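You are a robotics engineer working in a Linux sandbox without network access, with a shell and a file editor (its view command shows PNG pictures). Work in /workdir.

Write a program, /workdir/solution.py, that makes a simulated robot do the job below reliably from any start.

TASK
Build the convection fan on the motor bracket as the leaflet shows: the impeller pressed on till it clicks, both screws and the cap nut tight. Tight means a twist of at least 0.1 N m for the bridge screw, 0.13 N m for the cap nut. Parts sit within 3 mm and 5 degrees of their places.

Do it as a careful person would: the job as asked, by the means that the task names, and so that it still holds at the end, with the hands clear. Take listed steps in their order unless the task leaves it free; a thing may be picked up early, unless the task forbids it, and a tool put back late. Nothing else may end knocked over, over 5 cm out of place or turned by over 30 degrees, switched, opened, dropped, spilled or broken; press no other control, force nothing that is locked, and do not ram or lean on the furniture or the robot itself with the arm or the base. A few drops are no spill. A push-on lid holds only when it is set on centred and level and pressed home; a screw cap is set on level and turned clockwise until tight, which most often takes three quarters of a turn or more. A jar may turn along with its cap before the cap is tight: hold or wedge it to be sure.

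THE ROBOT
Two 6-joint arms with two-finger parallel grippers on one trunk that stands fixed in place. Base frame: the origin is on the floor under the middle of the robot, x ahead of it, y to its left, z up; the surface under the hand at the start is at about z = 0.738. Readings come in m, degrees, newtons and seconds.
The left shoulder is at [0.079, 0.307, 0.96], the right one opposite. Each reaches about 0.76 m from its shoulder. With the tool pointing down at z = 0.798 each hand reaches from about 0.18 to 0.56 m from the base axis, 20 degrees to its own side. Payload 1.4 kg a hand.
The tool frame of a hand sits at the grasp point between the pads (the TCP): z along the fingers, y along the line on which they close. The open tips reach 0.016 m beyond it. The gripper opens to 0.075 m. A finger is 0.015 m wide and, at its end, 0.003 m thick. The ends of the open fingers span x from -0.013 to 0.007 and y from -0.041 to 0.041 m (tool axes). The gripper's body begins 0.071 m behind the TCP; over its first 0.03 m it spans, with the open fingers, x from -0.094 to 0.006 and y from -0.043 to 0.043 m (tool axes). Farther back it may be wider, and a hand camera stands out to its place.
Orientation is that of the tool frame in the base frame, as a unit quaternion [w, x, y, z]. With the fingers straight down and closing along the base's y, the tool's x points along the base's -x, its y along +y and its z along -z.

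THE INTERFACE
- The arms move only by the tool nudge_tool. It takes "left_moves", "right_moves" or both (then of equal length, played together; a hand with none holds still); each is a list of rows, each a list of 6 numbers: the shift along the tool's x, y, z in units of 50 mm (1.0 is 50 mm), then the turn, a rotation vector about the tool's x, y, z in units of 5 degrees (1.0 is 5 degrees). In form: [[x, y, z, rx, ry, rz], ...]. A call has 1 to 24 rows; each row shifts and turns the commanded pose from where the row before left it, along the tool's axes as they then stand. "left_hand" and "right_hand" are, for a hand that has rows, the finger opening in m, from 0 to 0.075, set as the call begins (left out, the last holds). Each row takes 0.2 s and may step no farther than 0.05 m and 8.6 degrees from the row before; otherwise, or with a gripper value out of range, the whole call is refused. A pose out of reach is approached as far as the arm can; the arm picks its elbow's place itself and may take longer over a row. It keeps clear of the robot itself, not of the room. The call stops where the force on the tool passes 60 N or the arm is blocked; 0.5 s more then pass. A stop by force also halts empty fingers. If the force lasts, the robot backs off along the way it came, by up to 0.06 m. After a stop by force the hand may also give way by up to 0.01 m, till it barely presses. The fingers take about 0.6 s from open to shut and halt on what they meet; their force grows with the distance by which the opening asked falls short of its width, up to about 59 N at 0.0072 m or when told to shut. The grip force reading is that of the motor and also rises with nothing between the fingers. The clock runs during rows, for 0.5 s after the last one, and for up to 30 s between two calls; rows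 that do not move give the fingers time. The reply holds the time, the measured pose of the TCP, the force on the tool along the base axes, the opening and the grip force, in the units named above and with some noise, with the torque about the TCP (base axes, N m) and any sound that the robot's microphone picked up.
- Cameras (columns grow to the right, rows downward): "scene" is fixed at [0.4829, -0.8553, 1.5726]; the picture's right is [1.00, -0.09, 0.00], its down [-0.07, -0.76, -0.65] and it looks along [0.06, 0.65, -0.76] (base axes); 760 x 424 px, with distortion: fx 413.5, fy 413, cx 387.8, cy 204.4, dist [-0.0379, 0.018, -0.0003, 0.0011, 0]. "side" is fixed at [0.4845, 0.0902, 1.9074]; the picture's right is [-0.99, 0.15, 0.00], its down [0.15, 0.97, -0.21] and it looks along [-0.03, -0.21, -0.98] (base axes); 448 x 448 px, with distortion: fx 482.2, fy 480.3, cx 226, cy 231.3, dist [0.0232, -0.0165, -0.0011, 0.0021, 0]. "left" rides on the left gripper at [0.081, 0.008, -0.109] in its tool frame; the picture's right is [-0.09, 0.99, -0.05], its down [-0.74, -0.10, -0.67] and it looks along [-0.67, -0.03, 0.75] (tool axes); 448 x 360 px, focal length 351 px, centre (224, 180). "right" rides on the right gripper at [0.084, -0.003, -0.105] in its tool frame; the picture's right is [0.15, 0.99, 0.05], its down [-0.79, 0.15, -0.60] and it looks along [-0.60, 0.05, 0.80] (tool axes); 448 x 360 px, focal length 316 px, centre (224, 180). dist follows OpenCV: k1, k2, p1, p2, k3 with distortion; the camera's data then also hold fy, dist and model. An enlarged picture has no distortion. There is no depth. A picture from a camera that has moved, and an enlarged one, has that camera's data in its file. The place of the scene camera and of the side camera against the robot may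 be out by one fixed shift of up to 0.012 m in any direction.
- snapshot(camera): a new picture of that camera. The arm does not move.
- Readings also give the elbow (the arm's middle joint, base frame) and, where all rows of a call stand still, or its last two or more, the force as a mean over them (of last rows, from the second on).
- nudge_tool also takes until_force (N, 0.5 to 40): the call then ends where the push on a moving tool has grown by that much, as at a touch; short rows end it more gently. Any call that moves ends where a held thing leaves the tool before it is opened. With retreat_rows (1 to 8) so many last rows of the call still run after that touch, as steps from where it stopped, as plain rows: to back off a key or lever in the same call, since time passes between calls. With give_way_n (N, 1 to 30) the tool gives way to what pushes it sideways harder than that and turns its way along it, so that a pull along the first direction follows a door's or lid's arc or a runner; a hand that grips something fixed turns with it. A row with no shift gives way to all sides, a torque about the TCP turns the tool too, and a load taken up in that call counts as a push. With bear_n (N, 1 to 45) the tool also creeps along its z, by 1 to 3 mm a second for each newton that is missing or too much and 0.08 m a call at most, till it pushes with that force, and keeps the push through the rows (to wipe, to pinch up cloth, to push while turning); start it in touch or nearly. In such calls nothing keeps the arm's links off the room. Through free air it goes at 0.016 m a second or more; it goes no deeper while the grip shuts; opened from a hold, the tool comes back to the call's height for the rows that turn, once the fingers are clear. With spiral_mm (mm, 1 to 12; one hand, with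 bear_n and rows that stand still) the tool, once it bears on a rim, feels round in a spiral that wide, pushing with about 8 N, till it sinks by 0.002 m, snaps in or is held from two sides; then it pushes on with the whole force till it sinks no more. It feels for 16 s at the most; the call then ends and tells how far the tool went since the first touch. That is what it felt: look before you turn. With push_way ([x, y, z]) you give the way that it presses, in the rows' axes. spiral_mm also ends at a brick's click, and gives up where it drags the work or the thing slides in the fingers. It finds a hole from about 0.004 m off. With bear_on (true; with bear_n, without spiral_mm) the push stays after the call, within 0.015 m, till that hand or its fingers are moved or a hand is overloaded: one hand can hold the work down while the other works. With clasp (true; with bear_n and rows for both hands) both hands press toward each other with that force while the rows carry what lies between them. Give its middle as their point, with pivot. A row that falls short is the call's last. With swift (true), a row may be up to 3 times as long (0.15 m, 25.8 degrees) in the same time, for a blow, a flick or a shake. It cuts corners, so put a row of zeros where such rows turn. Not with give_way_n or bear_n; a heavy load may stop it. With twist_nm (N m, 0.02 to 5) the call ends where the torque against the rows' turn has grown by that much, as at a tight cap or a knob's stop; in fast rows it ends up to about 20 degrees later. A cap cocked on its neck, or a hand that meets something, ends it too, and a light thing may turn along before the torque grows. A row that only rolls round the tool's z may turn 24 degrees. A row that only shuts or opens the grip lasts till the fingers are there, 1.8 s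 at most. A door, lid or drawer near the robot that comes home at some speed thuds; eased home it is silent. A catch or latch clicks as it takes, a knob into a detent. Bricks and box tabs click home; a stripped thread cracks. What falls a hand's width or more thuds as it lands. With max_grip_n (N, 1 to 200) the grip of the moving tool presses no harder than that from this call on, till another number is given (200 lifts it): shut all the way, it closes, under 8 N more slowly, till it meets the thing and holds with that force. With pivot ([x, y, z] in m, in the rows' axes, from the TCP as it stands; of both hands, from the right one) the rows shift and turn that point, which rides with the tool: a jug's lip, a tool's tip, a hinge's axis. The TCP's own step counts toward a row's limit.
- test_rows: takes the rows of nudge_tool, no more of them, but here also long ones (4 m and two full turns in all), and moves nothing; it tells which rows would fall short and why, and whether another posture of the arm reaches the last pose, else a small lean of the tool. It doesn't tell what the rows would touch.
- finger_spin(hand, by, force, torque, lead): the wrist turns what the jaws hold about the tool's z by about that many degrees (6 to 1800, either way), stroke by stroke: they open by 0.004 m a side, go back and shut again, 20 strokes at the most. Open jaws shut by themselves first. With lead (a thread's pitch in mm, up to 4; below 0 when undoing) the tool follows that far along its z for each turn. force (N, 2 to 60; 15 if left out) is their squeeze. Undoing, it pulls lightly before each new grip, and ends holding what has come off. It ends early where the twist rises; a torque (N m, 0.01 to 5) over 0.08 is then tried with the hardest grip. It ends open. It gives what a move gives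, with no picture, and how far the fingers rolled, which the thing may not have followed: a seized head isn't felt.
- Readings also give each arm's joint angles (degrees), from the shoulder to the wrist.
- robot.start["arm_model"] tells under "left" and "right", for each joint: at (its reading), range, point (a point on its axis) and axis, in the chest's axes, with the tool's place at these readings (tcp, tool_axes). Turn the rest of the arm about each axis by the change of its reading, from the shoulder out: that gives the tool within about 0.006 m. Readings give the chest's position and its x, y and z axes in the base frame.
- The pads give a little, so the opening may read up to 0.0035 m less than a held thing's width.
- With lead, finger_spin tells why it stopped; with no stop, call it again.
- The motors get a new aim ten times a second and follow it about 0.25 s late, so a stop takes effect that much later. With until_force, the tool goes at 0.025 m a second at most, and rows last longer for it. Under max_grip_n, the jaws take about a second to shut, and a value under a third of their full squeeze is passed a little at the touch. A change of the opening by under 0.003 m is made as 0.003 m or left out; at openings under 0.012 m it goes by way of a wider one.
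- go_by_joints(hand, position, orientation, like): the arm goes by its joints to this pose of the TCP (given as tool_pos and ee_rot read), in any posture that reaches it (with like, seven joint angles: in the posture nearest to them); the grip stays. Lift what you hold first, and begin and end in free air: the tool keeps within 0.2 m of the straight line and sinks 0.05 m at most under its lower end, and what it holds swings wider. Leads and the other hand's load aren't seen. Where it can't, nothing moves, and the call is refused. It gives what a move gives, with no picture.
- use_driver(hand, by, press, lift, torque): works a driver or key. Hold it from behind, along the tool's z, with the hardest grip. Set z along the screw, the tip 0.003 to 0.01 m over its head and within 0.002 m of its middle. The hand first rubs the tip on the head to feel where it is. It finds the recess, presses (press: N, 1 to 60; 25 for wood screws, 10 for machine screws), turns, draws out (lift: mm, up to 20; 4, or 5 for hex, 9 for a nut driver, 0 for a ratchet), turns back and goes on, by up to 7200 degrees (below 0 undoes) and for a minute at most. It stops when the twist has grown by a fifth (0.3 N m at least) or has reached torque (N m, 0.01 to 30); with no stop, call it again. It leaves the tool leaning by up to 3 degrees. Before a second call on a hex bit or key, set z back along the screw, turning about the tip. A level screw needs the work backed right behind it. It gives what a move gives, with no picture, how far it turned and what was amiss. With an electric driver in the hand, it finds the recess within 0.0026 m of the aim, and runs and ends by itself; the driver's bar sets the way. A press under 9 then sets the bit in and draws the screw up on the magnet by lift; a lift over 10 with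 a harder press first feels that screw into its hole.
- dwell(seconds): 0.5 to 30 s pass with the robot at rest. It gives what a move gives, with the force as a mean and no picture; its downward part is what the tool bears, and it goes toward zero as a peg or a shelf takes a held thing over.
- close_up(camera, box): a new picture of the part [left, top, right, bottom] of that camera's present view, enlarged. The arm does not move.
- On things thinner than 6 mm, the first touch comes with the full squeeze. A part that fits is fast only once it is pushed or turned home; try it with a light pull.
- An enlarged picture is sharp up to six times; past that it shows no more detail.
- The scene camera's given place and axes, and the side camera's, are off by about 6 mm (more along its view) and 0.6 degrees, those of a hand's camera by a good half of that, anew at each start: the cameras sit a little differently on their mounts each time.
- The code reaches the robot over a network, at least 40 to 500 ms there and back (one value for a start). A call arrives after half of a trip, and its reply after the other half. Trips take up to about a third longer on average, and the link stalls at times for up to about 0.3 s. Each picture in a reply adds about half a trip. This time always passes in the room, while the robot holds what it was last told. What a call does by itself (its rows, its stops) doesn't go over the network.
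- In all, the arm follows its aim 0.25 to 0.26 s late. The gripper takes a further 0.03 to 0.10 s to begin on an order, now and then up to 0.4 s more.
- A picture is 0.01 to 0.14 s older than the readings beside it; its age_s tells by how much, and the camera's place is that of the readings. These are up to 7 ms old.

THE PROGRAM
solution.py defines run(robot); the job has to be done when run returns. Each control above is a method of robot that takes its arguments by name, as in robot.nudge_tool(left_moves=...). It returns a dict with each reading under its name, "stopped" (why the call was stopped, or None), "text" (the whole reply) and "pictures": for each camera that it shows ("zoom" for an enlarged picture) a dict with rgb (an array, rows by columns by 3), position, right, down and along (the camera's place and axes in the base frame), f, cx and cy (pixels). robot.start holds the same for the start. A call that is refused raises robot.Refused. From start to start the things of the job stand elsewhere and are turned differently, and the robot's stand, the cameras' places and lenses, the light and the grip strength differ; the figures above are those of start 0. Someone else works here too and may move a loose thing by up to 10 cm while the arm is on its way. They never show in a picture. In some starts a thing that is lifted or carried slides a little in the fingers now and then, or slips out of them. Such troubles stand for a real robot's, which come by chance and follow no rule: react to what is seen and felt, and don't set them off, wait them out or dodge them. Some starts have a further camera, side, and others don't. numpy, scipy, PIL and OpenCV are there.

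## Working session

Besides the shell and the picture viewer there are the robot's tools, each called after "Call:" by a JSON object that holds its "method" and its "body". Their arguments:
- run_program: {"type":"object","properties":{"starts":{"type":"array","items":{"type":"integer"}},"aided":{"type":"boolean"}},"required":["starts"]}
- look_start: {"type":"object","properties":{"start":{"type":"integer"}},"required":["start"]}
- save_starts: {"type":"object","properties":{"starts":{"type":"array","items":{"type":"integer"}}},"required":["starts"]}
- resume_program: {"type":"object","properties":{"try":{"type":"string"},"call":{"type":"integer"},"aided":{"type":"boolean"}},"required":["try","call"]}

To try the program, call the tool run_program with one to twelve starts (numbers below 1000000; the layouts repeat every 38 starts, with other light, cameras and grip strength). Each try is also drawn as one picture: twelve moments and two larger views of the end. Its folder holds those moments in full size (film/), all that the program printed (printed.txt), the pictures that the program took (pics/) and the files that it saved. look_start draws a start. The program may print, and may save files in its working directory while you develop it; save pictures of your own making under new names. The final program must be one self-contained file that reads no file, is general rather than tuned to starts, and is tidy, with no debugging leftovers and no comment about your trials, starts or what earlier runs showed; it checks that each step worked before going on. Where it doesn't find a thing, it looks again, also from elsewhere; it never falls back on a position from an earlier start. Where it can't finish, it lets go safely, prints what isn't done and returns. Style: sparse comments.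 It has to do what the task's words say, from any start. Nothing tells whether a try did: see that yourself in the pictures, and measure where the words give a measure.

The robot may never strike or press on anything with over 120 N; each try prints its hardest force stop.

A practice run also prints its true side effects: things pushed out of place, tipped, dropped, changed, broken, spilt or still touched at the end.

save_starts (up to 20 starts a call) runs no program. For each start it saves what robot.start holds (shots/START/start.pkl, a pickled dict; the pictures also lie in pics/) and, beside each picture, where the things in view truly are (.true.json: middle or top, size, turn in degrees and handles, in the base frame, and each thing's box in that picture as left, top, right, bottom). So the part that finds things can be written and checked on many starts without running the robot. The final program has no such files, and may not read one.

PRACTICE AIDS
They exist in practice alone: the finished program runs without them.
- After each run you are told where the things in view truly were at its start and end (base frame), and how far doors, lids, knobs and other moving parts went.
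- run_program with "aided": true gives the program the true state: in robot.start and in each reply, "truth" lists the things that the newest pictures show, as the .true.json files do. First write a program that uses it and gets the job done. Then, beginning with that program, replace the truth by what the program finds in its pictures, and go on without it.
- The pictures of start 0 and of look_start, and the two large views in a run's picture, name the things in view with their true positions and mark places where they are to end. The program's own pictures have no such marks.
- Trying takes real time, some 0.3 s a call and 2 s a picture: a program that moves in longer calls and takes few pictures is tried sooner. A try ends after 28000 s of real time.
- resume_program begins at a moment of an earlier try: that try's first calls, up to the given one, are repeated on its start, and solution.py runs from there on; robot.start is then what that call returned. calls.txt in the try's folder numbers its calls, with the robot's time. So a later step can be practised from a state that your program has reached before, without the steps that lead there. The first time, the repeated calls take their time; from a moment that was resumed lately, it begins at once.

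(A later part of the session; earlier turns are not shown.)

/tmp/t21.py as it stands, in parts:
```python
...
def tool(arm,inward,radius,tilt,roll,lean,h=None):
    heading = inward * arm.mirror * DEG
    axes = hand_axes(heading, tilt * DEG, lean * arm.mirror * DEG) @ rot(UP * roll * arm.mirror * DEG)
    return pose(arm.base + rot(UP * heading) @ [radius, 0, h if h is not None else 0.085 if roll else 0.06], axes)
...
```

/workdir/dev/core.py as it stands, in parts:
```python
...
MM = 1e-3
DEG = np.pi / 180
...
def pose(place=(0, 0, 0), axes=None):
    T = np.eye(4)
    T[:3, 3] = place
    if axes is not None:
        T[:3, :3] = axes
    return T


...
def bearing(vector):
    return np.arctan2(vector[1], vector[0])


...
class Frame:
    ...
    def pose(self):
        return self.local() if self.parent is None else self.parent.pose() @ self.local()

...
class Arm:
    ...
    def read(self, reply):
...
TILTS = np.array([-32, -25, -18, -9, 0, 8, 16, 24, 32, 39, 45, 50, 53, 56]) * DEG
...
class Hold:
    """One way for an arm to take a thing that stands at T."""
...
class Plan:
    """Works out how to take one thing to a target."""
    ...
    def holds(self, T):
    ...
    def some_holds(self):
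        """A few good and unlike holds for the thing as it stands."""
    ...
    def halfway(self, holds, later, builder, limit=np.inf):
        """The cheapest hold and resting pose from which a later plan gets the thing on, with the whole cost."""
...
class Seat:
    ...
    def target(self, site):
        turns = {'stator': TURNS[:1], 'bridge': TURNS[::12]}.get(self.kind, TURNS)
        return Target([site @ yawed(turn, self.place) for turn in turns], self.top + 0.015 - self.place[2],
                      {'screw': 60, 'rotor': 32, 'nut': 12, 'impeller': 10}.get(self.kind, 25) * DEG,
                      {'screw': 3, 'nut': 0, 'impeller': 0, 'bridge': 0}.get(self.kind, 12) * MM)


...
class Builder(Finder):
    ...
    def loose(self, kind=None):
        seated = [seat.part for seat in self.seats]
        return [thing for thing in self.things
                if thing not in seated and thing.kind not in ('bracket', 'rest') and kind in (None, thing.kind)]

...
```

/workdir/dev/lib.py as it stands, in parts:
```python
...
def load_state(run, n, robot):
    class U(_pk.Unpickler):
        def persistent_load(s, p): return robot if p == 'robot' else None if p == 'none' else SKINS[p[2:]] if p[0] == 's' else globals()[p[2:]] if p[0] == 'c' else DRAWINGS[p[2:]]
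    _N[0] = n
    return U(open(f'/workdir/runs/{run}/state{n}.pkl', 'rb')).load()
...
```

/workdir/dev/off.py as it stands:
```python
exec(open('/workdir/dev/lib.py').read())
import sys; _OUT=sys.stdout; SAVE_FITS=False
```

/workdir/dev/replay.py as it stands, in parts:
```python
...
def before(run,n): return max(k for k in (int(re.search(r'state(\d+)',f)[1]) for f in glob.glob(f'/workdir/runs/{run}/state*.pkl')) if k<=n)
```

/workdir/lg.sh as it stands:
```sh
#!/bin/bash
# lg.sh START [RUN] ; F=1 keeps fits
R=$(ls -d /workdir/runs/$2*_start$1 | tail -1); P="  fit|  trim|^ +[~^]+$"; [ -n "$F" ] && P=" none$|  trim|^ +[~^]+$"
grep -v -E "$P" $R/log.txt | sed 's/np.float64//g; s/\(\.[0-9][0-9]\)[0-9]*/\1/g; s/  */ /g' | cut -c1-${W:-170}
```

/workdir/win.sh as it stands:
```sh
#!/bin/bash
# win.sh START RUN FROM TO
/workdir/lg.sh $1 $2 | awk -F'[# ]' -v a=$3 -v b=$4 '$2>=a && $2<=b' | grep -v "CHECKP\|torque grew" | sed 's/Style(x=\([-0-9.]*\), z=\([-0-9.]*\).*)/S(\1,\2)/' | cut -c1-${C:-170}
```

```bash
cd /workdir; cat src/i_plan.py src/l_job.py
```

```text
# ---------------------------------------------------------------- planning

PAD, TIP = UP * 10.5 * MM, UP * 16.3 * MM
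TILTS = np.array([-32, -25, -18, -9, 0, 8, 16, 24, 32, 39, 45, 50, 53, 56]) * DEG
TURNS = np.arange(24) * 15 * DEG
RELEASE = 7 * MM
HOPELESS = 14.0


def upright(T):
    return T[2, 2] > 0.8


def tips(T, width):
    """The height of the lowest corner of the fingertips."""
    return apply(T, [(x, side * (width / 2 + 2.7 * MM), TIP[2]) for x in (-5.1 * MM, 6 * MM) for side in (1, -1)])[:, 2].min()


def closing_ways(kind, T):
    """The styles of grip for a part at T, each with a bearing along which the jaws close."""
    if kind in KEYED:
        return [(style, bearing(T[:3, style.axis]) + style.turn + turn) for style in GRIPS[kind] for turn in TURNS[::12]]
    if kind == 'nut' and not upright(T):
        return list(itertools.product(GRIPS[kind], bearing(T[:3, 1]) + TURNS[::12]))
    if abs(T[2, 2]) > 0.8:
        return list(itertools.product(GRIPS[kind], yaw_of(T) + TURNS[::{'disc': 4, 'nut': 2}.get(kind, 1)]))
    length = SKINS[kind][:, 2].max() / MM
    if kind == 'rotor':
        more = [style._replace(lean=lean * DEG, cost=style.cost + 0.5) for style in GRIPS[kind][:2] for lean in (-28, 28)]
    else:
        more = [Style(0, length / 2, length, 0, 1.5, axis=2)] + [Style(0, 3.5, 6, 0, 2.5)] * (kind == 'screw')
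    ways = [(style, bearing(T[:3, 2]) + turn) for style in GRIPS[kind] + more for turn in TURNS[6 * (style.axis != 2)::12]]
    return ways + [(ASLANT, way + turn) for _, way in ways for turn in (-30 * DEG, 30 * DEG) if kind == 'screw']


class Hold:
    """One way for an arm to take a thing that stands at T."""

    def __init__(self, space, thing, T, style, way, tilt):
        self.space, self.arm, self.thing, self.style, self.tilt = space, space.arm, thing, style, tilt
        self.spot, self.width = rot(UP * style.turn) @ [style.x, 0, style.z] * MM, style.width * MM
        pad = apply(T, self.spot)
        bottom = T[2, 3] + (style.floor * MM if upright(T) else (thing.skin @ T[2, :3]).min() - 1.3 * MM)
        self.tool = pose(pad, rot(T[:3, 2] * style.lean) @ hand_axes(way - np.pi / 2, tilt)) @ pose(-PAD)
        self.tool[2, 3] += max(0, bottom + 2.5 * MM - tips(self.tool, self.width))
        self.floor, self.grip = tips(self.tool, self.width) - 0.8 * MM, inv(T) @ self.tool
        self.key = (self.arm.side, style, tilt, *self.grip[2, :3].round(1),
                    round(wrap(way - yaw_of(T) + 1), 2) * (SYMMETRY.get(thing.kind, 0) > 3))
        self.cost = style.cost + 0.5 * (tilt / (45 * DEG)) ** 2
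        self.checked, self.room, self.opening, self.back = False, 0, None, None
        self.blind, self.tries = style == ASLANT, 0

    def check(self):
        """Adds what reach and room cost, and settles the opening and the way in."""
        if not self.checked:
            self.checked = True
            q = self.arm.joints(self.tool)
            self.cost += awkwardness(q)
            if self.cost < np.inf:
                self.room = min(self.clearance(), self.space.link_room(q))
                self.cost += tightness(self.room)
            if self.cost < np.inf and not self.in_sight(0.025):
                self.cost += 1.5
        return self.cost

    def in_sight(self, distance):
        middle = apply(self.tool @ inv(self.grip), self.thing.middle)
        return self.thing.size > 0.025 or self.space.sight(pose(self.back * distance) @ self.tool, middle)

    def clearance(self):
        own = apply(inv(self.grip), self.thing.skin)
        wide = own[(abs(own[:, 1]) > self.width / 2 + 1.5 * MM) & (apply(self.tool, own)[:, 2] > self.floor)]
        room = min(self.space.hand_room(self.tool, self.width, self.floor), self.arm.distance(own, 0)[1].min() + 2 * MM)
        if room < MM:
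            return room
        points = np.vstack([wide, self.space.near(self.tool, self.floor)])
        gaps = np.array([2.5, 4, 6, 9]) * MM
        rooms = np.minimum.accumulate([self.arm.distance(points, self.width + 2 * gap)[0].min(initial=FAR) for gap in gaps])
        best = np.minimum(rooms, gaps).argmax()
        self.opening = self.width + 2 * gaps[best]
        ways = []
        for back in (-self.tool[:3, 2], (UP - self.tool[:3, 2]) / 2, UP):
            if slack(self.arm.joints(pose(back * 0.045) @ self.tool)) > DEG:
                ways.append((min(self.space.hand_room(pose(back * d) @ self.tool, self.opening, self.floor)
                                 for d in (0.008, 0.018, 0.03, 0.045)), back))
                if ways[-1][0] > min(rooms[best], 6 * MM):
                    break
        way_room, self.back = max(ways, key=lambda way: way[0], default=(0, None))
        return min(room, rooms[best], gaps[best] + MM, way_room)


class Target:
    """Poses at any of which a thing is to end, coming down from `rise` above; it may be let go `short` of them."""

    def __init__(self, poses, rise=0.03, easy_tilt=np.pi, short=0.0):
        self.poses, self.rise, self.easy_tilt, self.short, self.costs = poses, rise, easy_tilt, short, {}

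    def best(self, space, grip, width, leeway=0.0):
        """The cost, the pose and the height of release that suit a thing held in this way."""
        tilt = (angle_between((self.poses[0] @ grip)[:3, 2], -UP) / self.easy_tilt) ** 2
        best, options = (np.inf, None, 0), []

        def cramp(room):
            return tightness(room + leeway * MM, 4 * MM) + 70 * max(0.012 - room, 0)
        for T in self.poses if tilt < HOPELESS and abs((self.poses[0] @ grip)[2, 1]) < 0.6 else []:
            cost = awkwardness(space.arm.joints(pose(UP * self.rise) @ T @ grip), leeway)
            if cost < np.inf:
                options.append(((cost + awkwardness(space.arm.joints(T @ grip), leeway)) / 2 + tilt, T))
        for cost, T in sorted(options, key=lambda option: option[0]):
            room = space.link_room(space.arm.joints(T @ grip))
            heights = [*np.arange(self.rise, self.short, -0.015), *np.linspace(self.short, 0, int(self.short / 0.003) + 1)]
            for height in heights:
                if cost + cramp(room) >= best[0]:
                    break
                tool = pose(UP * height) @ T @ grip
                floor = tips(tool, width) + MM
                room = min(room, space.hand_room(tool, width, floor), space.hand_room(tool, width + RELEASE, floor))
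                total = cost + cramp(room) + 100 * height
                if height <= self.short and total < best[0]:
                    best = total, T, height
        return best

    def cost(self, hold):
        if hold.key not in self.costs:
            self.costs[hold.key] = self.best(hold.space, hold.grip, hold.width)[0]
        return self.costs[hold.key]


class Plan:
    """Works out how to take one thing to a target."""

    def __init__(self, bench, thing, target, without=(), extra=()):
        self.bench, self.thing, self.target = bench, thing, target
        self.spaces = {arm: Space(bench, arm, (thing, *without), extra) for arm in bench.arms}

    def holds(self, T):
        holds = []
        for arm, space in self.spaces.items():
            reach = norm((apply(T, self.thing.middle) - arm.base)[:2])
            for (style, way), tilt in itertools.product(closing_ways(self.thing.kind, T), TILTS):
                roll = wrap(way - np.pi / 2 - bearing(T[:3, 3] - arm.base))
                if abs(roll) < 125 * DEG and reach < 0.57 + (0.3 * np.sin(tilt) - 0.04) * np.cos(roll) + 0.2 * abs(style.lean):
                    hold = Hold(space, self.thing, T, style, way, tilt)
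                    hold.cost += 0.1 * roll ** 2 + 2 * sum(
                        norm(untwist(inv(tool) @ hold.tool) / deviations(20, 20, 25, 25)) < 1 for tool in self.bench.failed)
                    holds.append(hold)
        return holds

    def direct(self, T, limit=np.inf):
        """The cheapest hold that takes the thing from T to the target, with its cost."""
        best = None
        onward = [(hold, self.target.cost(hold)) for hold in self.holds(T) if hold.cost < limit and not hold.blind]
        for hold, cost in sorted(onward, key=lambda pair: pair[0].cost + pair[1]):
            if hold.cost + cost + 0.15 >= limit:
                break
            if hold.check() + cost < limit:
                best, limit = hold, hold.cost + cost
        return (limit, best) if best else (np.inf, None)

    def some_holds(self):
        """A few good and unlike holds for the thing as it stands."""
        chosen = []
        for hold in sorted(self.holds(self.thing.pose()), key=Hold.check):
            like = [other for other in chosen if other.arm is hold.arm]
            if hold.cost < np.inf and len(like) < 6 and all(
                    norm(untwist(inv(other.tool) @ hold.tool)[3:]) > (22 if upright(self.thing.pose()) else 12) * DEG
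                    for other in like):
                chosen.append(hold)
        return chosen

    def resting(self):
        """The attitudes in which the thing may be laid down."""
        T, kind = self.thing.pose(), self.thing.kind
        if kind == 'screw' and T[2, 2] < -0.9:
            return [pose(UP * 0.011, rot([0, 112 * DEG, 0]))]  # from there it topples on to its side
        if kind in LYING and (kind == 'screw' or T[2, 2] < 0.7):
            return [np.eye(4)] * (kind in (*RINGS, 'nut')) + [LYING[kind]]
        return [np.eye(4)]

    def spots(self, later, builder):
        """Free places on the bench, the handiest first, each with a cost."""
        grid = np.array(list(itertools.product(np.arange(0.24, 0.68, 0.01), np.arange(-0.6, 0.6, 0.01))))
        radius = norm((self.thing.skin - self.thing.middle) @ self.resting()[-1][:2, :3].T, axis=1).max()
        room = cKDTree(np.vstack([plan.spaces[builder].points[:, :2] for plan in (self, later)])).query(grid)[0] - radius
        edge = self.bench.inland(grid) - radius
        cost = (15 * np.maximum(abs(norm(grid - builder.base[:2], axis=1) - 0.37) - 0.06, 0)
                + 50 * np.maximum(0.04 - room, 0) + 30 * np.maximum(0.04 - edge, 0)
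                + norm(grid - self.thing.place()[:2], axis=1))
        cost[(room < 0.008) | (edge < 0.003)] = np.inf
        while cost.min() < np.inf:
            k = cost.argmin()
            yield cost[k], np.append(grid[k], self.bench.level())
            cost[norm(grid - grid[k], axis=1) < 0.035] = np.inf

    def halfway(self, holds, later, builder, limit=np.inf):
        """The cheapest hold and resting pose from which a later plan gets the thing on, with the whole cost."""
        best, tried = (limit, None, None), 0
        for spot_cost, spot in itertools.islice(self.spots(later, builder), 200 if holds else 0):
            if tried >= (8 if best[0] < HOPELESS else 25) or spot_cost + holds[0].cost > best[0]:
                break
            reached = False
            for attitude in self.resting():
                centred = pose(-apply(attitude, self.thing.middle) * [1, 1, 0]) @ attitude
                poses = [yawed(turn, spot) @ centred for turn in TURNS]
                alike = SYMMETRY.get(self.thing.kind, 0) < 3 and upright(attitude)
                for group in [poses] if alike else [[T] for T in poses[::2]]:
                    down = Target(group)
                    cost, hold = min(((hold.cost + down.cost(hold) + spot_cost, hold) for hold in holds),
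                                     key=lambda pair: pair[0])
                    reached |= cost < np.inf
                    T = down.best(hold.space, hold.grip, hold.width)[1] if cost < best[0] else None
                    if T is not None:
                        cost += min(later.direct(T, best[0] - cost)[0], HOPELESS + 3 * spot_cost)
                        if cost < best[0]:
                            best = cost, hold, T
            tried += reached
        return best

    def anyhow(self, hold):
        """A pose in which a thing that sits awry in the fingers can be let go on the bench, to fall over there."""
        for _, spot in self.spots(self, hold.arm):
            T = pose(spot, hand_axes(bearing(spot - hold.arm.base))) @ inv(hold.grip)
            T[2, 3] += spot[2] - apply(T, self.thing.skin)[:, 2].min()
            if Target([T]).cost(hold) < np.inf:
                return T
        raise Trouble(f'there is no place to set the {self.thing.kind} down')


# ---------------------------------------------------------------- the job

PLATE = np.array([0.08, 0.055])
DETOUR = {'rotor': 3.5, 'impeller': 2.5}


class Builder(Finder):
    """Goes through the leaflet, and finds a way on when a step goes wrong."""

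    def __init__(self, robot):
        super().__init__(robot)
        self.seats, self.site, self.builder, self.touched = leaflet(), None, None, False
        self.bad_sites, self.prepared, self.sought = [], set(), set()

    def loose(self, kind=None):
        seated = [seat.part for seat in self.seats]
        return [thing for thing in self.things
                if thing not in seated and thing.kind not in ('bracket', 'rest') and kind in (None, thing.kind)]

    def carrier(self):
        return next((arm for arm in self.arms if arm.held), None)

    def outlook(self, thing):
        """A plan for a part as the fan will stand when its turn comes."""
        turn = max(k for k, seat in enumerate(self.seats) if seat.kind == thing.kind)
        earlier = [('bracket', np.zeros(3))] + [(seat.kind, seat.place) for seat in self.seats[:turn] if seat.kind != thing.kind]
        gone = [other for other in self.things if other.kind in dict(earlier)]
        return Plan(self, thing, self.seats[turn].target(self.site), gone,
                    [apply(self.site, SKINS[kind] + place) for kind, place in earlier])

    def shift(self, thing, later, limit=np.inf, depth=0):
        """Moves a part to a handier place, or first what is in its way. Tells whether anything was moved."""
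        plan = Plan(self, thing, None)
        holds = plan.some_holds()
        least = holds[0].cost if holds else np.inf
        if limit > 7 and least > 5 and self.unblock(thing, depth):
            return True
        if (not holds or least > 6.5 and thing.size < 0.02) and depth == 0 and thing.parent is self.top and any(
                self.draw(thing, brush) for brush in ([0] if holds else [0, 0.04, 0.06])):
            return True
        cost, hold, T = plan.halfway(holds, later, self.builder, limit)
        say('halfway', thing.kind, len(holds), cost, limit)
        if hold:
            self.pick(hold)
            self.set_down(hold.arm, T)
        return hold is not None

    def unblock(self, thing, depth=0):
        """Moves one of the parts away that leave the fingers no room at this one."""
        tree = cKDTree(thing.points())
        gaps = {other: tree.query(other.points())[0].min() for other in self.loose() if other is not thing}
        near = [other for other in sorted(gaps, key=gaps.get)[:4] if gaps[other] < 0.15 and depth < 2]
        for group in itertools.chain(*(itertools.combinations(near, n) for n in (1, 2))):
            holds = Plan(self, thing, None, group).some_holds()
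            if holds and holds[0].cost < 4.5 and any(self.shift(other, self.outlook(other), depth=depth + 1) for other in group):
                return True
        return False

    def put_aside(self, arm):
        thing, hold = arm.held, arm.hold
        plan = Plan(self, thing, None)
        hold.grip, hold.space, hold.cost = inv(thing.local()), plan.spaces[arm], 0
        T = self.site if thing.kind == 'bracket' else plan.halfway([hold], self.outlook(thing), self.builder)[2]
        self.set_down(arm, plan.anyhow(hold) if T is None else T)

    def sites(self, bracket):
        """Poses for the bracket at which one arm can build the fan and the other can help, the best first."""
        parts = [(thing, thing.points()[::1 + len(thing.skin) // 60, :2]) for thing in self.loose()]
        fixed = np.vstack([self.clutter] + [rest.points() for rest in self.known('rest')])
        low, tall = (cKDTree(np.vstack([fixed[fixed[:, 2] > self.level() + z, :2], [9, 9]])) for z in (0, 0.11))
        plate = np.array(list(itertools.product(*(np.linspace(-half, half, 9) for half in PLATE), [0])))

        def cost(T, arm, moved):
            place, floor = T[:2, 3], apply(T, plate)[:, :2]
            helper = norm(place - arm.partner.base[:2])
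            total = ((max(abs(norm(place - arm.base[:2]) - 0.38) - 0.025, 0) / 0.014) ** 2 + (max(helper - 0.42, 0) / 0.13) ** 2
                     + (wrap(yaw_of(T) - bearing(place - arm.base[:2]) - np.pi / 2, np.pi) / (18 * DEG)) ** 2
                     + 150 * max(0.17 - tall.query(place)[0], 0) + 100 * max(helper - 0.66, 0))
            if total > 9 or moved and (low.query(floor)[0].min() < 0.014 or self.inland(floor).min() < 6 * MM):
                return np.inf
            for thing, points in parts:
                total += 0.5 * DETOUR.get(thing.kind, 2) * (
                    (moved and (abs((points - place) @ T[:2, :2]) - PLATE).max(1).min() < 0.012)
                    or 0.5 * (helper > 0.44 and norm(points[0] - arm.base[:2]) > 0.6))
            return total + moved * (1.5 + 2 * norm(place - bracket.place()[:2]))
        options = [(bracket.pose(), arm, False) for arm in self.arms]
        for arm, radius, inward, askew in itertools.product(
                self.arms, np.arange(0.33, 0.44, 0.01), np.arange(0, 66, 1.5) * DEG, np.arange(-30, 31, 10) * DEG):
            heading = inward * arm.mirror
            place = (arm.base + rot(UP * heading)[:, 0] * radius)[:2]
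            options.append((yawed(heading + np.pi / 2 + askew, [*place, self.level()]), arm, True))
        costs = [cost(*option) for option in options]
        for k in np.argsort(costs):
            if costs[k] < np.inf and all(norm(options[k][0][:2, 3] - bad) > 0.025 for bad in self.bad_sites * options[k][2]):
                say('site', costs[k], costs[:2], options[k][0][:2, 3], yaw_of(options[k][0]) / DEG, options[k][1].side, options[k][2])
                yield options[k]

    def place_bracket(self):
        """One move toward having the bracket where the arms can work on it. Tells when it is there."""
        if self.carrier():
            return self.put_aside(self.carrier())
        if not self.known('bracket') and not self.search('bracket'):
            raise Trouble('the bracket is not to be found')
        bracket = self.mounted['bracket'] = self.known('bracket')[0]
        for self.site, self.builder, moved in itertools.islice(self.sites(bracket), 12):
            if not moved:
                self.examine(None, bracket)
                return True
            gaps = {thing: (abs(apply(inv(self.site), thing.points())[:, :2]) - PLATE).max(1).min() for thing in self.loose()}
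            crowd = [thing for thing in gaps if gaps[thing] < 7 * MM]
            target = Target([self.site, self.site @ yawed(np.pi)])
            hold = Plan(self, bracket, target, crowd).direct(bracket.pose(), 9)[1]
            if hold and not crowd:
                self.site = target.best(hold.space, hold.grip, hold.width)[1]
                self.pick(hold)
                return self.set_down(hold.arm, self.site)
            if hold and any(self.shift(thing, self.outlook(thing)) for thing in crowd):
                return False
            if not Plan(self, bracket, None).some_holds() and self.unblock(bracket):
                return False
            self.bad_sites.append(self.site[:2, 3])
        raise Trouble('the bracket cannot be brought within reach')

    def prepare(self):
        """Moves one part that the growing fan would put out of reach. Tells when there is none."""
        if self.carrier():
            return self.put_aside(self.carrier())
        for thing in [thing for thing in self.loose() if thing not in self.prepared]:
            later = self.outlook(thing)
            if thing.parent is not self.top and self.shift(thing, later):
                return False
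            if later.direct(thing.pose(), 4)[1] is None:
                costs = [min([hold.cost for hold in plan.some_holds()], default=HOPELESS) for plan in (Plan(self, thing, None), later)]
                say('prepare', thing.kind, costs)
                if costs[1] >= min(costs[0] + 1.5, HOPELESS) and self.shift(thing, later):
                    return False
            self.prepared.add(thing)
        return True

    def fill(self, seat):
        """One move toward having the part in its seat. Tells when it is there."""
        arm, self.site = self.carrier(), self.mounted['bracket'].pose()
        self.touched = bool(arm or seat.part)
        if arm:
            _, goal, short = seat.target(self.site).best(Space(self, arm), inv(arm.held.local()), arm.hold.width, 2)
            arm.hold.tries += 1
            if arm.held.kind != seat.kind or goal is None or arm.hold.blind or arm.hold.tries > 2 + (seat.kind != 'screw'):
                return self.put_aside(arm)
            self.mount(arm, seat, goal, short)
        elif not seat.part:
            if not self.loose(seat.kind) and not self.search(seat.kind):
                raise Trouble(f'the {seat.kind} is not to be found')
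            plans = [Plan(self, thing, seat.target(self.site)) for thing in self.loose(seat.kind)]
            plans = [plan for plan in plans if plan.thing.parent is not self.top] or plans
            options = sorted(((*plan.direct(plan.thing.pose(), HOPELESS), plan) for plan in plans), key=lambda option: option[0])
            cost, hold, _ = options[0]
            say('PLAN', seat.kind, cost)
            if not any(cost > 3 and self.shift(plan.thing, plan, cost - DETOUR.get(seat.kind, 2)) for _, _, plan in options):
                if hold is None:
                    self.examine(None, plans[0].thing)
                    raise Trouble(f'the {seat.kind} cannot be taken where it lies')
                self.pick(hold)
        else:
            if seat.kind in THREADS:
                self.tighten(seat, self.builder.partner)
            seat.done = True
        return seat.done

    def lose(self, thing):
        self.last_seen[thing.kind] = thing.place(thing.middle)
        self.things.remove(thing)
        self.sought.discard(thing.kind)
        for seat in self.seats:
            if seat.part is thing:
                seat.clear()

    def recover(self, trouble):
        """Takes stock after a trouble: what has left the fingers or its place has to be found anew."""
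        lost, begun = getattr(trouble, 'thing', None), self.seats[0].part is not None
        for arm in self.arms:
            self.belief.fade(arm.offset, 1, np.eye(6) * (0.15 * DEG) ** 2)
            if arm.held:
                arm.read(self.robot.dwell(seconds=1.0))
            if arm.holding() and arm.held is lost:
                arm.hold.blind, lost = True, None
            elif arm.held and not arm.holding():
                lost, arm.held = arm.held, None
                arm.drag.carry(0)
        if lost in self.things and not (begun and lost.kind == 'bracket'):
            self.lose(lost)
        for arm in sorted(self.arms, key=lambda arm: arm.busy):
            if not arm.parked:
                arm.relax()
                if arm.shut and not arm.held:
                    arm.grip(arm.width + 9 * MM)
                self.withdraw(arm, 0.05 * arm.busy, 0.03 * self.touched)
                if arm.partner.busy:
                    self.park(arm)
        if self.touched and not self.regain() and not self.carrier():
            raise Trouble('the fan cannot be made out')

    def gather(self):
        """Searches once for each part that has gone missing, so that the hands know what lies where."""
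        for kind in [kind for kind in self.missing() if kind not in self.sought]:
            self.sought.add(kind)
            while self.missing()[kind] and self.search(kind, kind not in self.last_seen):
                pass

    def persist(self, move, *arguments):
        """Repeats a move until it tells that its goal is reached."""
        troubles, pending = [], None
        for _ in range(40):
            try:
                CHECKPOINT(self, pending)
                if pending:
                    self.recover(pending)
                    pending = None
                if not self.carrier() and move != self.finish:
                    self.gather()
                if move(*arguments):
                    return
            except (Trouble, self.robot.Refused) as trouble:
                say('TROUBLE', trouble, tr(getattr(getattr(trouble, 'thing', None), 'kind', None)))
                pending = trouble
                troubles.append(str(trouble))
                if troubles.count(str(trouble)) > 8:
                    raise
        raise Trouble('too many moves were in vain')

    def build(self):
        if self.shore is None:
            self.survey()
        if not self.seats[0].part:
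            self.persist(self.place_bracket)
            self.persist(self.prepare)
        for seat in self.seats:
            if not seat.done:
                self.persist(self.fill, seat)

    def finish(self):
        """Sets down what is still held and takes the hands away."""
        if self.carrier():
            return self.put_aside(self.carrier())
        for arm in sorted(self.arms, key=lambda arm: arm.busy):
            self.park(arm)
        return True


def run(robot):
    builder = Builder(robot)
    try:
        builder.build()
    except (Trouble, robot.Refused) as trouble:
        print(f'Stopped: {trouble}. Not done:', ', '.join(seat.kind for seat in builder.seats if not seat.done))
    try:
        builder.persist(builder.finish)
    except (Trouble, robot.Refused) as trouble:
        print(f'The hands could not be taken clear: {trouble}')
```

```bash
cd /workdir; cat /tmp/t42.py; cat dev/replay.py | head -70; cat build.sh; cat src/c_parts.py
```

```text
exec(open('/workdir/dev/replay.py').read()); SAVE_FITS=False
run='048_start53'; n=before(run,520); print(n); B=load_state(run,n,None)
t=[t for t in B.loose('screw') if t.parent is not B.top][0]; print(t.local(), [(x.kind,x.place()/MM) for x in B.known('screw')])
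P=Plan(B,t,None); H=P.holds(t.pose()); print(len(H))
for h in H:
    if abs(h.tilt)<.01 and h.arm.side=='right': h.check(); print(round(bearing(h.tool[:3,1])/DEG), round(h.cost,1), round(h.room/MM,1), round(h.space.hand_room(h.tool,h.width,h.floor)/MM,1), round((h.floor-B.level())/MM,1))
s=next(s for s in B.seats if not s.done); print(Plan(B,t,s.target(B.site)).direct(t.pose())[0])
exec(open('/workdir/dev/off.py').read())
import json,glob,os,re
os.makedirs('/tmp/rp',exist_ok=True); os.chdir('/tmp/rp'); KEEP=False
class End(Exception): pass
def picture(run,n,_c={}):
    if run not in _c:
        F=sorted((f for f in glob.glob(f'/workdir/runs/{run}/pics/*.png') if '/000_' not in f),key=lambda f:int(os.path.basename(f).split('_')[0]))
        N=[int(l.split()[0]) for l in open(f'/workdir/runs/{run}/calls.txt') if 'close_up' in l or 'snapshot' in l]
        assert len(F)==len(N),(len(F),len(N)); _c[run]=dict(zip(N,F))
    f=_c[run][n]
    return f.split('_')[-1][:-4],dict(json.load(open(f[:-3]+'json')),rgb=cv2.imread(f)[...,::-1].copy())
class Replay:
    Refused=RuntimeError
    def __init__(s,run,last=1e9):
        s.run=run; s.last=last; s.C={c[0]:c for c in _pk.load(open(f'/workdir/runs/{run}/log.pkl','rb'))[0]}
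    def __getattr__(s,name):
        if name.startswith('__'): raise AttributeError
        def call(**kw):
            _N[0]+=1; n,nm,k,r=s.C[_N[0]]
            pic=name in('snapshot','close_up')
            if n>s.last or pic!=(nm in('snapshot','close_up')): raise End(n)
            if 'truth' in r: TRUTH['now']=r['truth']
            if pic: p=picture(s.run,n)[1]; r=dict(r,pictures={'zoom':p,kw['camera']:p})
            return r
        return call
def before(run,n): return max(k for k in (int(re.search(r'state(\d+)',f)[1]) for f in glob.glob(f'/workdir/runs/{run}/state*.pkl')) if k<=n)
#!/bin/bash
cd /workdir; cat src/*.py > dev/core.py; cat dev/core.py dev/debug.py > dev/lib.py
if [ -n "$1" ]; then cat dev/lib.py "$@" > solution.py; else cp dev/core.py solution.py; fi
python3 -m py_compile solution.py
# ---------------------------------------------------------------- part drawings

DRAWINGS = {
    'bracket': [Box((-79.7, 79.7), (-54.8, 54.8), (4, 7), 'grey'), patch((25, 75.2), (-48.5, -39.4), 7),
                Round(10.95, (7, 18), 'brass', bore=4.2), Round(3.95, (7, 33.8), 'brass', -55),
                Round(4.35, (7, 58), 'steel', 26, 2.55), Round(4.35, (7, 58), 'steel', -26, 2.55)],
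    'rotor': [Round(4, (0.7, 16), 'steel'), Round(15, (15.9, 34), 'steel'), Round(14, 35), Round(4, (35, 64.2), 'steel'),
              Round(3, (65, 107.4), 'steel'), Round(2.9, (107.2, 117.2), 'steel'), Round(2, 118.7)],
    'long spacer': [Round(8, (0, 16), 'blue', bore=5.1)],
    'stator': [Box((-36, 36), (-27, 27), (0, 20), 'black'), Round(16.1, 20), Round(4.85, 20, x=26),
               Round(4.85, 20, x=-26), Box((39, 66), (-17, 17), (2, 27), 'copper'),
               Box((36, 64), (19, 27), (0, 20), 'black'), Box((36, 64), (-27, -19), (0, 20), 'black'),
               Box((37.7, 68), (17, 19), (0, 29)), Box((37.7, 68), (-19, -17), (0, 29))],
    'short spacer': [Round(8, (0, 12), 'brass', bore=5.1)],
    'bush': [Round(8, (0, 10.5), 'white', bore=4.4)],
    'bridge': [Box((-37, 37), (-11, 11), (0, 9), 'grey'), Round(8.95, 9, 'brass', bore=4.15),
               Round(3.15, 9, x=26), Round(3.15, 9, x=-26)],
    'screw': [Round(2.9, (1.5, 12.2), 'steel'), Round(2, 0), Round(5.5, (12.2, 15.4), 'steel'), Round(4.45, 16.4)],
    'disc': [Round(27, (0, 1.5), 'white'), Round(8, (1.5, 12), 'white', bore=3.25)] + vanes(6, (14, 25.9), 0.62, (1.5, 11), 'white'),
    'collar': [Round(8, (0, 12), 'black', bore=3.3)],
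    'impeller': [Round(68, (0, 2), 'black'), Round(11.9, (2, 15), 'black', bore=3.1)] + vanes(8, (42, 67.3), 0.5, (2, 18), 'black'),
    'washer': [Round(11, (0, 4), 'red', bore=3.3)],
    'nut': [Round(13, (0, 12), 'brass', flats=12), Round(3.1, 0)],
    'rest': [Box((-19.3, 19.3), (-19.3, 19.3), (0, 4)), Box((-19.3, 19.3), (-5.8, 5.8), (4, 12))],
}
SKINS = {kind: np.vstack([shape.skin(5 * MM) for shape in shapes if shape.solid]) for kind, shapes in DRAWINGS.items()}
BORE = DRAWINGS['stator'][1]
SKINS['stator'] = np.vstack([SKINS['stator'][norm(SKINS['stator'][:, :2], axis=1) > BORE.radius],
                             BORE.circle(BORE.radius, BORE.high, 3 * MM)[0]])
SYMMETRY = {'bracket': 360 * DEG, 'stator': 360 * DEG, 'bridge': 180 * DEG, 'rest': 180 * DEG, 'disc': 60 * DEG,
            'impeller': 45 * DEG, 'nut': 30 * DEG}
PARTS = Counter({'bracket': 1, 'impeller': 1, 'stator': 1, 'disc': 1, 'bridge': 1, 'rotor': 1, 'nut': 1, 'washer': 1,
                 'long spacer': 2, 'short spacer': 2, 'bush': 1, 'collar': 1, 'screw': 2})
RINGS = ('long spacer', 'short spacer', 'bush', 'collar')
KEYED, SPINNING = ('stator', 'bridge'), ('disc', 'impeller', 'nut')
LYING = {kind: pose(UP * z * MM, rot([0, tilt * DEG, 0]))
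         for kind, z, tilt in [('screw', 2.45, 76), ('rotor', 15, 90), ('nut', 13, 90), *((ring, 8, 90) for ring in RINGS)]}
WEIGHTS = {'bracket': 6.0, 'stator': 4.0, 'rotor': 1.3, 'impeller': 1.0, 'bridge': 0.4, 'nut': 0.3}

# A style of grip: x and z of the point between the pads, the width, the floor under the tips, a cost, the part's
# axis that the jaws close along (if they do), a turn of all this about z, and how far the hand leans round z.
Style = namedtuple('Style', 'x z width floor cost axis turn lean', defaults=(0, 0, None, 0, 0))
GRIPS = {'bracket': [Style(0, 13, 22, 7), Style(26, 40, 9, 7, 1), Style(-26, 40, 9, 7, 1)],
         'rotor': [Style(0, 53, 8), Style(0, 85, 6, 0, 1), Style(0, 25, 30, 0, 2)],
         'stator': [Style(16, 13, 54, axis=1), Style(-25, 19, 22, 0, 4, 0),
                    *(Style(-29.5, 19, 31, 0, 4.5, 0, turn * DEG) for turn in (-36.9, 36.9))],
         'bridge': [Style(x, 5, 22, 0, abs(x) / 28, 1) for x in (0, 14, -14, 28, -28)],
         'long spacer': [Style(0, 11, 16)], 'short spacer': [Style(0, 7, 16)], 'bush': [Style(0, 6, 16)],
         'collar': [Style(0, 7, 16)], 'screw': [Style(0, 13.8, 11, 5.5)], 'disc': [Style(0, 7, 52, 0.5)],
         'impeller': [Style(0, 9, 24, 2)], 'washer': [Style(0, 2, 22, -3), Style(0, 2, 22, -1.5, 1)], 'nut': [Style(0, 7, 26.3)]}
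ASLANT = Style(0, 11, 13, 0, 5)  # a screw taken anyhow, to be laid down elsewhere

# A finger by height: z, the x of its back edge, its thickness.
FINGER = ((16.3, -5.1, 2.7), (1, -18.6, 5.4), (-11.1, -26.3, 7.55), (-29, -37.6, 14.85), (-44, -52, 21), (-68, -92, 24))
FRONT = 6


def finger_lines(width):
    half = width / MM / 2
    return [path(*[(back, side * half, z) for z, back, _ in FINGER[3::-1]], (FRONT, side * half, FINGER[0][0]),
                 *[(FRONT, side * (half + thick), z) for z, _, thick in FINGER[:5]]) for side in (1, -1)]


FINGER_HULLS = [Hull([(x, y, z) for z, back, thick in rows for x in (FRONT, back) for y in (0, thick)])
                for rows in (FINGER[:3], FINGER[2:5], FINGER[4:])]
HAND_HULLS = [Box((-94, 6), (-45, 45), (-92, -68)), Box((-92, -14), (-30, 30), (-200, -92))]
```

```bash
cd /workdir; cat > /tmp/t50.py <<'E'
exec(open('/workdir/dev/replay.py').read()); SAVE_FITS=False
import time
run='049_start81'; n=before(run,857); print(n); B=load_state(run,n,None)
t=B.loose('screw')[0]; print(t.pose(), B.builder.side)
s=next(s for s in B.seats if not s.done)
P=Plan(B,t,None); H=P.some_holds()
for h in H: print(h.arm.side, round(h.tilt/DEG), round(bearing(h.tool[:3,1])/DEG), round(h.cost,1), round(h.room/MM,1))
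A=sorted(P.holds(t.pose()),key=Hold.check)
for tilt in TILTS:
    for side in ('left','right'):
        c=[h.cost for h in A if h.tilt==tilt and h.arm.side==side]
        print(round(tilt/DEG),side,round(min(c,default=np.inf),1),end='; ')
t0=time.time(); print(P.halfway(H,Plan(B,t,s.target(B.site)),B.builder)[:2],time.time()-t0)
H=[h for h in A if (h.tilt>40*DEG or h.tilt<-15*DEG) and h.cost<np.inf][:12]
t0=time.time(); r=P.halfway(H,Plan(B,t,s.target(B.site)),B.builder); print(r,r[1].tilt/DEG,time.time()-t0)
E
python3 /tmp/t50.py
```

```text
828
[[-0.19 -0.63 -0.75  0.48]
 [ 0.15 -0.78  0.61  0.13]
 [-0.97  0.    0.24  0.74]
 [ 0.    0.    0.    1.  ]] left
left 0 51 5.3 1.9
left 16 51 5.3 2.0
left 32 51 5.7 1.8
-32 left inf; -32 right inf; -25 left inf; -25 right inf; -18 left inf; -18 right inf; -9 left 5.5; -9 right inf; 0 left 5.3; 0 right inf; 8 left 5.3; 8 right inf; 16 left 5.3; 16 right inf; 24 left 5.4; 24 right inf; 32 left 5.7; 32 right inf; 39 left inf; 39 right inf; 45 left inf; 45 right inf; 50 left inf; 50 right inf; 53 left inf; 53 right inf; 56 left inf; 56 right inf; (np.float64(6.5205796946996415), <__main__.Hold object at 0x7f42e08f26c0>) 4.213106155395508Traceback (most recent call last):
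  File "/tmp/t50.py", line 15, in <module>
    t0=time.time(); r=P.halfway(H,Plan(B,t,s.target(B.site)),B.builder); print(r,r[1].tilt/DEG,time.time()-t0)
                                                                                 ^^^^^^^^^
AttributeError: 'NoneType' object has no attribute 'tilt'
```

```bash
cd /workdir; ./win.sh 67 049 1165 1215; ./win.sh 67 049 1385 1500
```

```text
#1169 peck washer [-0.11 0.9 -4.2 ] [-0.1, -0.2, 1.1] T(0,-2,123 y-145 t1)
#1170 slid 0.0 [ 1.37 -1.02 0. ] [-1.2, 0.9, 4.5] T(-1,1,112 y-145 t1)
#1176 seated True [ -0.26 0.02 111.79] [-0.18 -0.07] T(0,0,112 y-145 t0)
#1176 PLAN nut inf
#1176 DRAW nut right [ 0. 45. -30.] [22.18 -5.94 -8. ] [-43.47 11.65 0. ] 7.53 [([282, -117, 756], -91.0, 0)]
#1185 TROUBLE the nut is not where it should be [([282, -117, 756], -91.0, 0)]
#1186 SEARCH nut [array([ 0.32, -0.1 , 0.75])] False [([282, -117, 756], -91.0, 0)]
#1189 cand nut [ 283.18 -117.43 743.51] 1.02
#1190 confirm right nut [ 285.28 -117.62 744.81] 0.82 1.00 100 False 0.00 True
#1190 confirm right nut [ 286.17 -121.74 757.58] 0.31 1.00 117 False 0.00 True
#1190 confirm right nut [ 285.06 -117.85 759.55] 0.31 1.00 137 False 0.00 True
#1190 cand nut [237.36 -62.51 743.51] 0.45
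#1191 confirm right nut [239.48 -62.59 743.74] 0.16 0.66 60 True 0.00 True
#1191 confirm right nut [243. -69.39 759.35] 0.24 0.97 118 True 0.00 True
#1191 confirm right nut [232.93 -61.16 759.19] 0.35 0.64 87 True 0.00 True
#1191 cand nut [233.38 -90.98 743.51] 0.45
#1192 confirm right nut [230.77 -95.11 745.12] 0.18 1.00 95 True 0.00 True
#1192 confirm right nut [228.05 -94.58 755.96] 0.25 1.00 120 True 0.00 True
#1192 confirm right nut [228.27 -91.95 758.69] 0.24 1.00 136 True 0.00 True
#1194 cand nut [ 283.24 -116.64 743.51] 0.98
#1195 confirm right nut [ 285.47 -117.89 744.59] 0.75 1.00 103 False 0.00 True
#1195 confirm right nut [ 284.62 -122.16 760.05] 0.33 1.00 116 False 0.00 True
#1195 confirm right nut [ 284.18 -117.44 759.73] 0.32 1.00 144 False 0.00 True
#1202 confirm left nut [356.37 74.58 750.61] 0.17 1.00 88 False 0.00 0.21
#1202 confirm left nut [343.62 77.03 764.59] 0.48 1.00 133 False 0.00 0.0
#1202 confirm left nut [357.94 74.99 765.95] 0.24 1.00 102 False 0.00 0.21
#1203 confirm left nut [385.75 27.53 750.59] 0.09 0.76 69 False 0.10 0.21
#1203 confirm left nut [392.34 24.44 763.73] 0.25 0.76 84 False 0.00 0.0
#1203 confirm left nut [378.78 32.08 766.24] 0.11 0.68 66 False 0.10 0.21
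#1204 confirm left nut [388.25 27.19 750.61] 0.08 0.76 70 False 0.05 0.21
#1204 confirm left nut [390.76 21.8 763.65] 0.17 0.90 98 False 0.00 0.07
#1204 confirm left nut [404.98 9.51 766.02] 0.15 0.97 111 False 0.00 0.21
#1205 confirm left nut [329.5 38.38 750.88] 0.24 0.70 66 False 0.00 0.21
#1205 confirm left nut [324.59 30.15 763.68] 0.29 0.49 53 False 0.00 0.0
#1205 confirm left nut [327.86 34.24 766.03] 0.24 0.50 61 False 0.00 0.21
#1206 confirm left nut [385.64 18.39 763.56] 0.18 0.37 41 False 0.05 0.07
#1214 confirm left nut [346.43 -4.48 842.56] 0.15 0.57 56 False 0.87 0.57
#1214 confirm left nut [339.96 2.73 855.62] 0.29 0.93 74 False 0.73 1.0
#1214 confirm left nut [345.59 -4.88 858.34] 0.32 0.61 74 False 0.80 0.85
#1215 confirm left nut [346.66 -6.4 842.66] 0.09 0.34 33 False 1.07 0.57
#1215 confirm left nut [351.32 -8.31 855.79] 0.25 0.79 85 False 0.62 0.92
#1215 confirm left nut [345.26 -8.7 857.94] 0.38 0.79 96 False 1.13 0.85
#1385 cand nut [ 294.62 -109.44 743.51] 0.46
#1386 confirm right nut [ 285.89 -114.33 744.52] 0.92 0.36 34 False 0.00 True
#1386 confirm right nut [ 289.69 -117.91 757.76] 0.24 0.47 55 False 0.00 True
#1386 confirm right nut [ 291.16 -114.72 760.97] 0.42 0.35 45 False 0.00 True
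#1392 cand nut [ 285.14 -112.23 743.51] 1.03
#1393 confirm right nut [ 285.62 -113.36 744.95] 0.86 1.00 91 False 0.00 True
#1393 confirm right nut [ 285.08 -115.45 757.29] 0.32 1.00 114 False 0.00 True
#1393 confirm right nut [ 285.36 -114.79 757.85] 0.37 1.00 124 False 0.00 True
#1393 cand nut [269.65 131.38 743.51] 0.65
#1394 confirm right nut [270.37 132.71 742.99] 0.19 1.00 92 False 0.00 True
#1394 confirm right nut [269.21 135.42 756.94] 0.22 1.00 114 False 0.00 True
#1394 confirm right nut [268.7 130.7 758.57] 0.27 1.00 124 False 0.00 True
#1394 cand nut [275.24 164.93 743.51] 0.58
#1395 confirm right nut [272.53 159.89 741.44] 0.22 0.79 74 False 0.00 True
#1395 confirm right nut [286.82 161.82 755.51] 0.18 0.79 108 False 0.00 True
#1395 confirm right nut [275.8 165.4 758.76] 0.16 0.65 81 False 0.00 True
#1398 cand nut [ 289.02 -121.77 743.51] 0.94
#1399 confirm right nut [ 287.15 -119.66 743.86] 0.86 1.00 100 False 0.00 True
#1399 confirm right nut [ 287.12 -119.37 755.54] 0.45 1.00 104 False 0.00 True
#1399 confirm right nut [ 289.48 -122.09 757.32] 0.52 1.00 127 True 0.00 True
#1399 cand nut [245.53 -93.27 743.51] 0.57
#1400 confirm right nut [240.99 -92.67 746.18] 0.29 1.00 102 True 0.00 True
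#1400 confirm right nut [ 237.72 -107.46 757.45] 0.63 1.00 133 True 0.00 True
#1400 confirm right nut [242.06 -93.51 762.21] 0.28 1.00 125 True 0.00 True
#1400 FOUND nut [ 241.6 -101.52 755.84] -0.0 None [([282, -117, 756], -91.0, 0)]
#1400 PLAN nut inf
#1400 DRAW nut left [-50. 0. -60.] [ -3.77 -14.06 -8. ] [ 9.84 36.71 0. ] 2.30 [([282, -117, 756], -91.0, 0)]
#1409 TROUBLE the nut is not where it should be [([282, -117, 756], -91.0, 0)]
#1410 SEARCH nut [array([ 0.24, -0.1 , 0.76])] False [([282, -117, 756], -91.0, 0)]
#1412 cand nut [ 283.1 -114.79 743.51] 1.09
#1413 confirm left nut [ 285.02 -114.87 746.12] 0.85 1.00 85 False 0.00 True
#1413 confirm left nut [ 287.99 -115.85 757.75] 0.32 1.00 124 False 0.00 True
#1413 confirm left nut [ 284.64 -114.91 759.11] 0.59 1.00 115 True 0.00 True
#1413 FOUND nut [ 286.79 -113.43 752.97] -1.0 None [([282, -117, 756], -91.0, 0)]
#1413 PLAN nut inf
#1413 halfway nut 2 inf inf
#1415 shifted nut False
#1415 TROUBLE the nut cannot be taken where it lies []
#1416 PLAN nut inf
#1416 halfway nut 1 inf inf
#1421 shifted nut False
#1421 TROUBLE the nut cannot be taken where it lies []
#1422 PLAN nut inf
#1422 halfway nut 8 14.65 inf
#1422 PICK nut [ 286.97 -115.61 758.73] right tilt -32.0 room 10.00 cost 0.81 S(0,7) q [ 15.91 42.6 24.71
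#1425 shifted nut False
#1425 TROUBLE the nut has moved []
#1426 PLAN nut inf
#1426 halfway nut 3 inf inf
#1428 shifted nut False
#1428 TROUBLE the nut cannot be taken where it lies []
#1429 PLAN nut inf
#1429 halfway nut 1 inf inf
#1433 shifted nut False
#1433 TROUBLE the nut cannot be taken where it lies []
#1434 PLAN nut inf
#1434 halfway nut 1 inf inf
#1436 shifted nut False
#1436 TROUBLE the nut cannot be taken where it lies []
#1437 PLAN nut inf
#1437 halfway nut 1 inf inf
#1439 TROUBLE the nut cannot be taken where it lies []
#1440 PLAN nut inf
#1440 halfway nut 1 inf inf
#1442 shifted nut False
#1442 TROUBLE the nut cannot be taken where it lies []
#1443 PLAN nut inf
#1443 halfway nut 3 13.77 inf
#1443 PICK nut [ 284.1 -114.68 758.02] right tilt 45.0 room 10.00 cost 0.87 S(0,7) q [ 25.74 16.68 69.85 
#1452 pick miss [-2.57 -3.77 2.18]
#1453 REPLY nudge_tool stopped in row 2 (right hand): the force on the tool passed its limit at 60 N (the readings are from after the stop); the commanded pose is now the
#1455 TROUBLE the right arm was stopped: stopped in row 2 (right hand): the force on the tool passed its limit at 60 N (the readings are from after the stop); the command
#1458 PLAN nut inf
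#1458 halfway nut 3 15.78 inf
#1458 PICK nut [ 284.46 -115.41 757.91] right tilt 45.0 room 10.00 cost 2.87 S(0,7) q [ 25.39 16.61 69.66
#1460 shifted nut False
#1460 TROUBLE the nut has moved []
#1461 PLAN nut inf
#1461 halfway nut 3 15.38 inf
#1461 PICK nut [ 291.42 -114.37 757.83] right tilt 39.0 room 7.85 cost 2.45 S(0,7) q [ 33.44 14.15 69.01 
#1468 pick miss [ 0.28 -0.62 -0.12]
#1469 width 26.0 54.9 [([291, -114, 756], -91.0, 0)]
#1470 SET DOWN nut [ 365.2 -193. 756.51] 6.12e-17 q [ 5.28 60.18 -10.63 69.7 -21.19 27.36]
#1472 shifted nut False
#1472 TROUBLE the nut has slid in the fingers []
#1474 SET DOWN nut [ 410. -266. 756.51] 6.12e-17 q [ 26.31 52.86 3.11 53.3 29.8 -59.03]
#1480 lower [ 0.25 -1.22 1.09] [-1.5, -1.1, 1.0] [([409, -267, 762], -22.0, 76)]
#1485 PLAN nut 13.14
#1485 halfway nut 7 11.14 11.14
#1485 PICK nut [ 410.32 -270.83 756.51] left tilt 50.0 room 7.72 cost 1.29 S(0,7) q [-51.42 80.16 -56.59 
#1493 pick miss [ 0.19 -0.01 0.74]
#1494 width 25.7 54.5 [([412, -266, 761], -13.0, 86)]
#1495 MOUNT nut left short 0.0 q [-65.81 47.61 -14.66 71.08 -35.94 74.92]
#1498 shifted nut False
```

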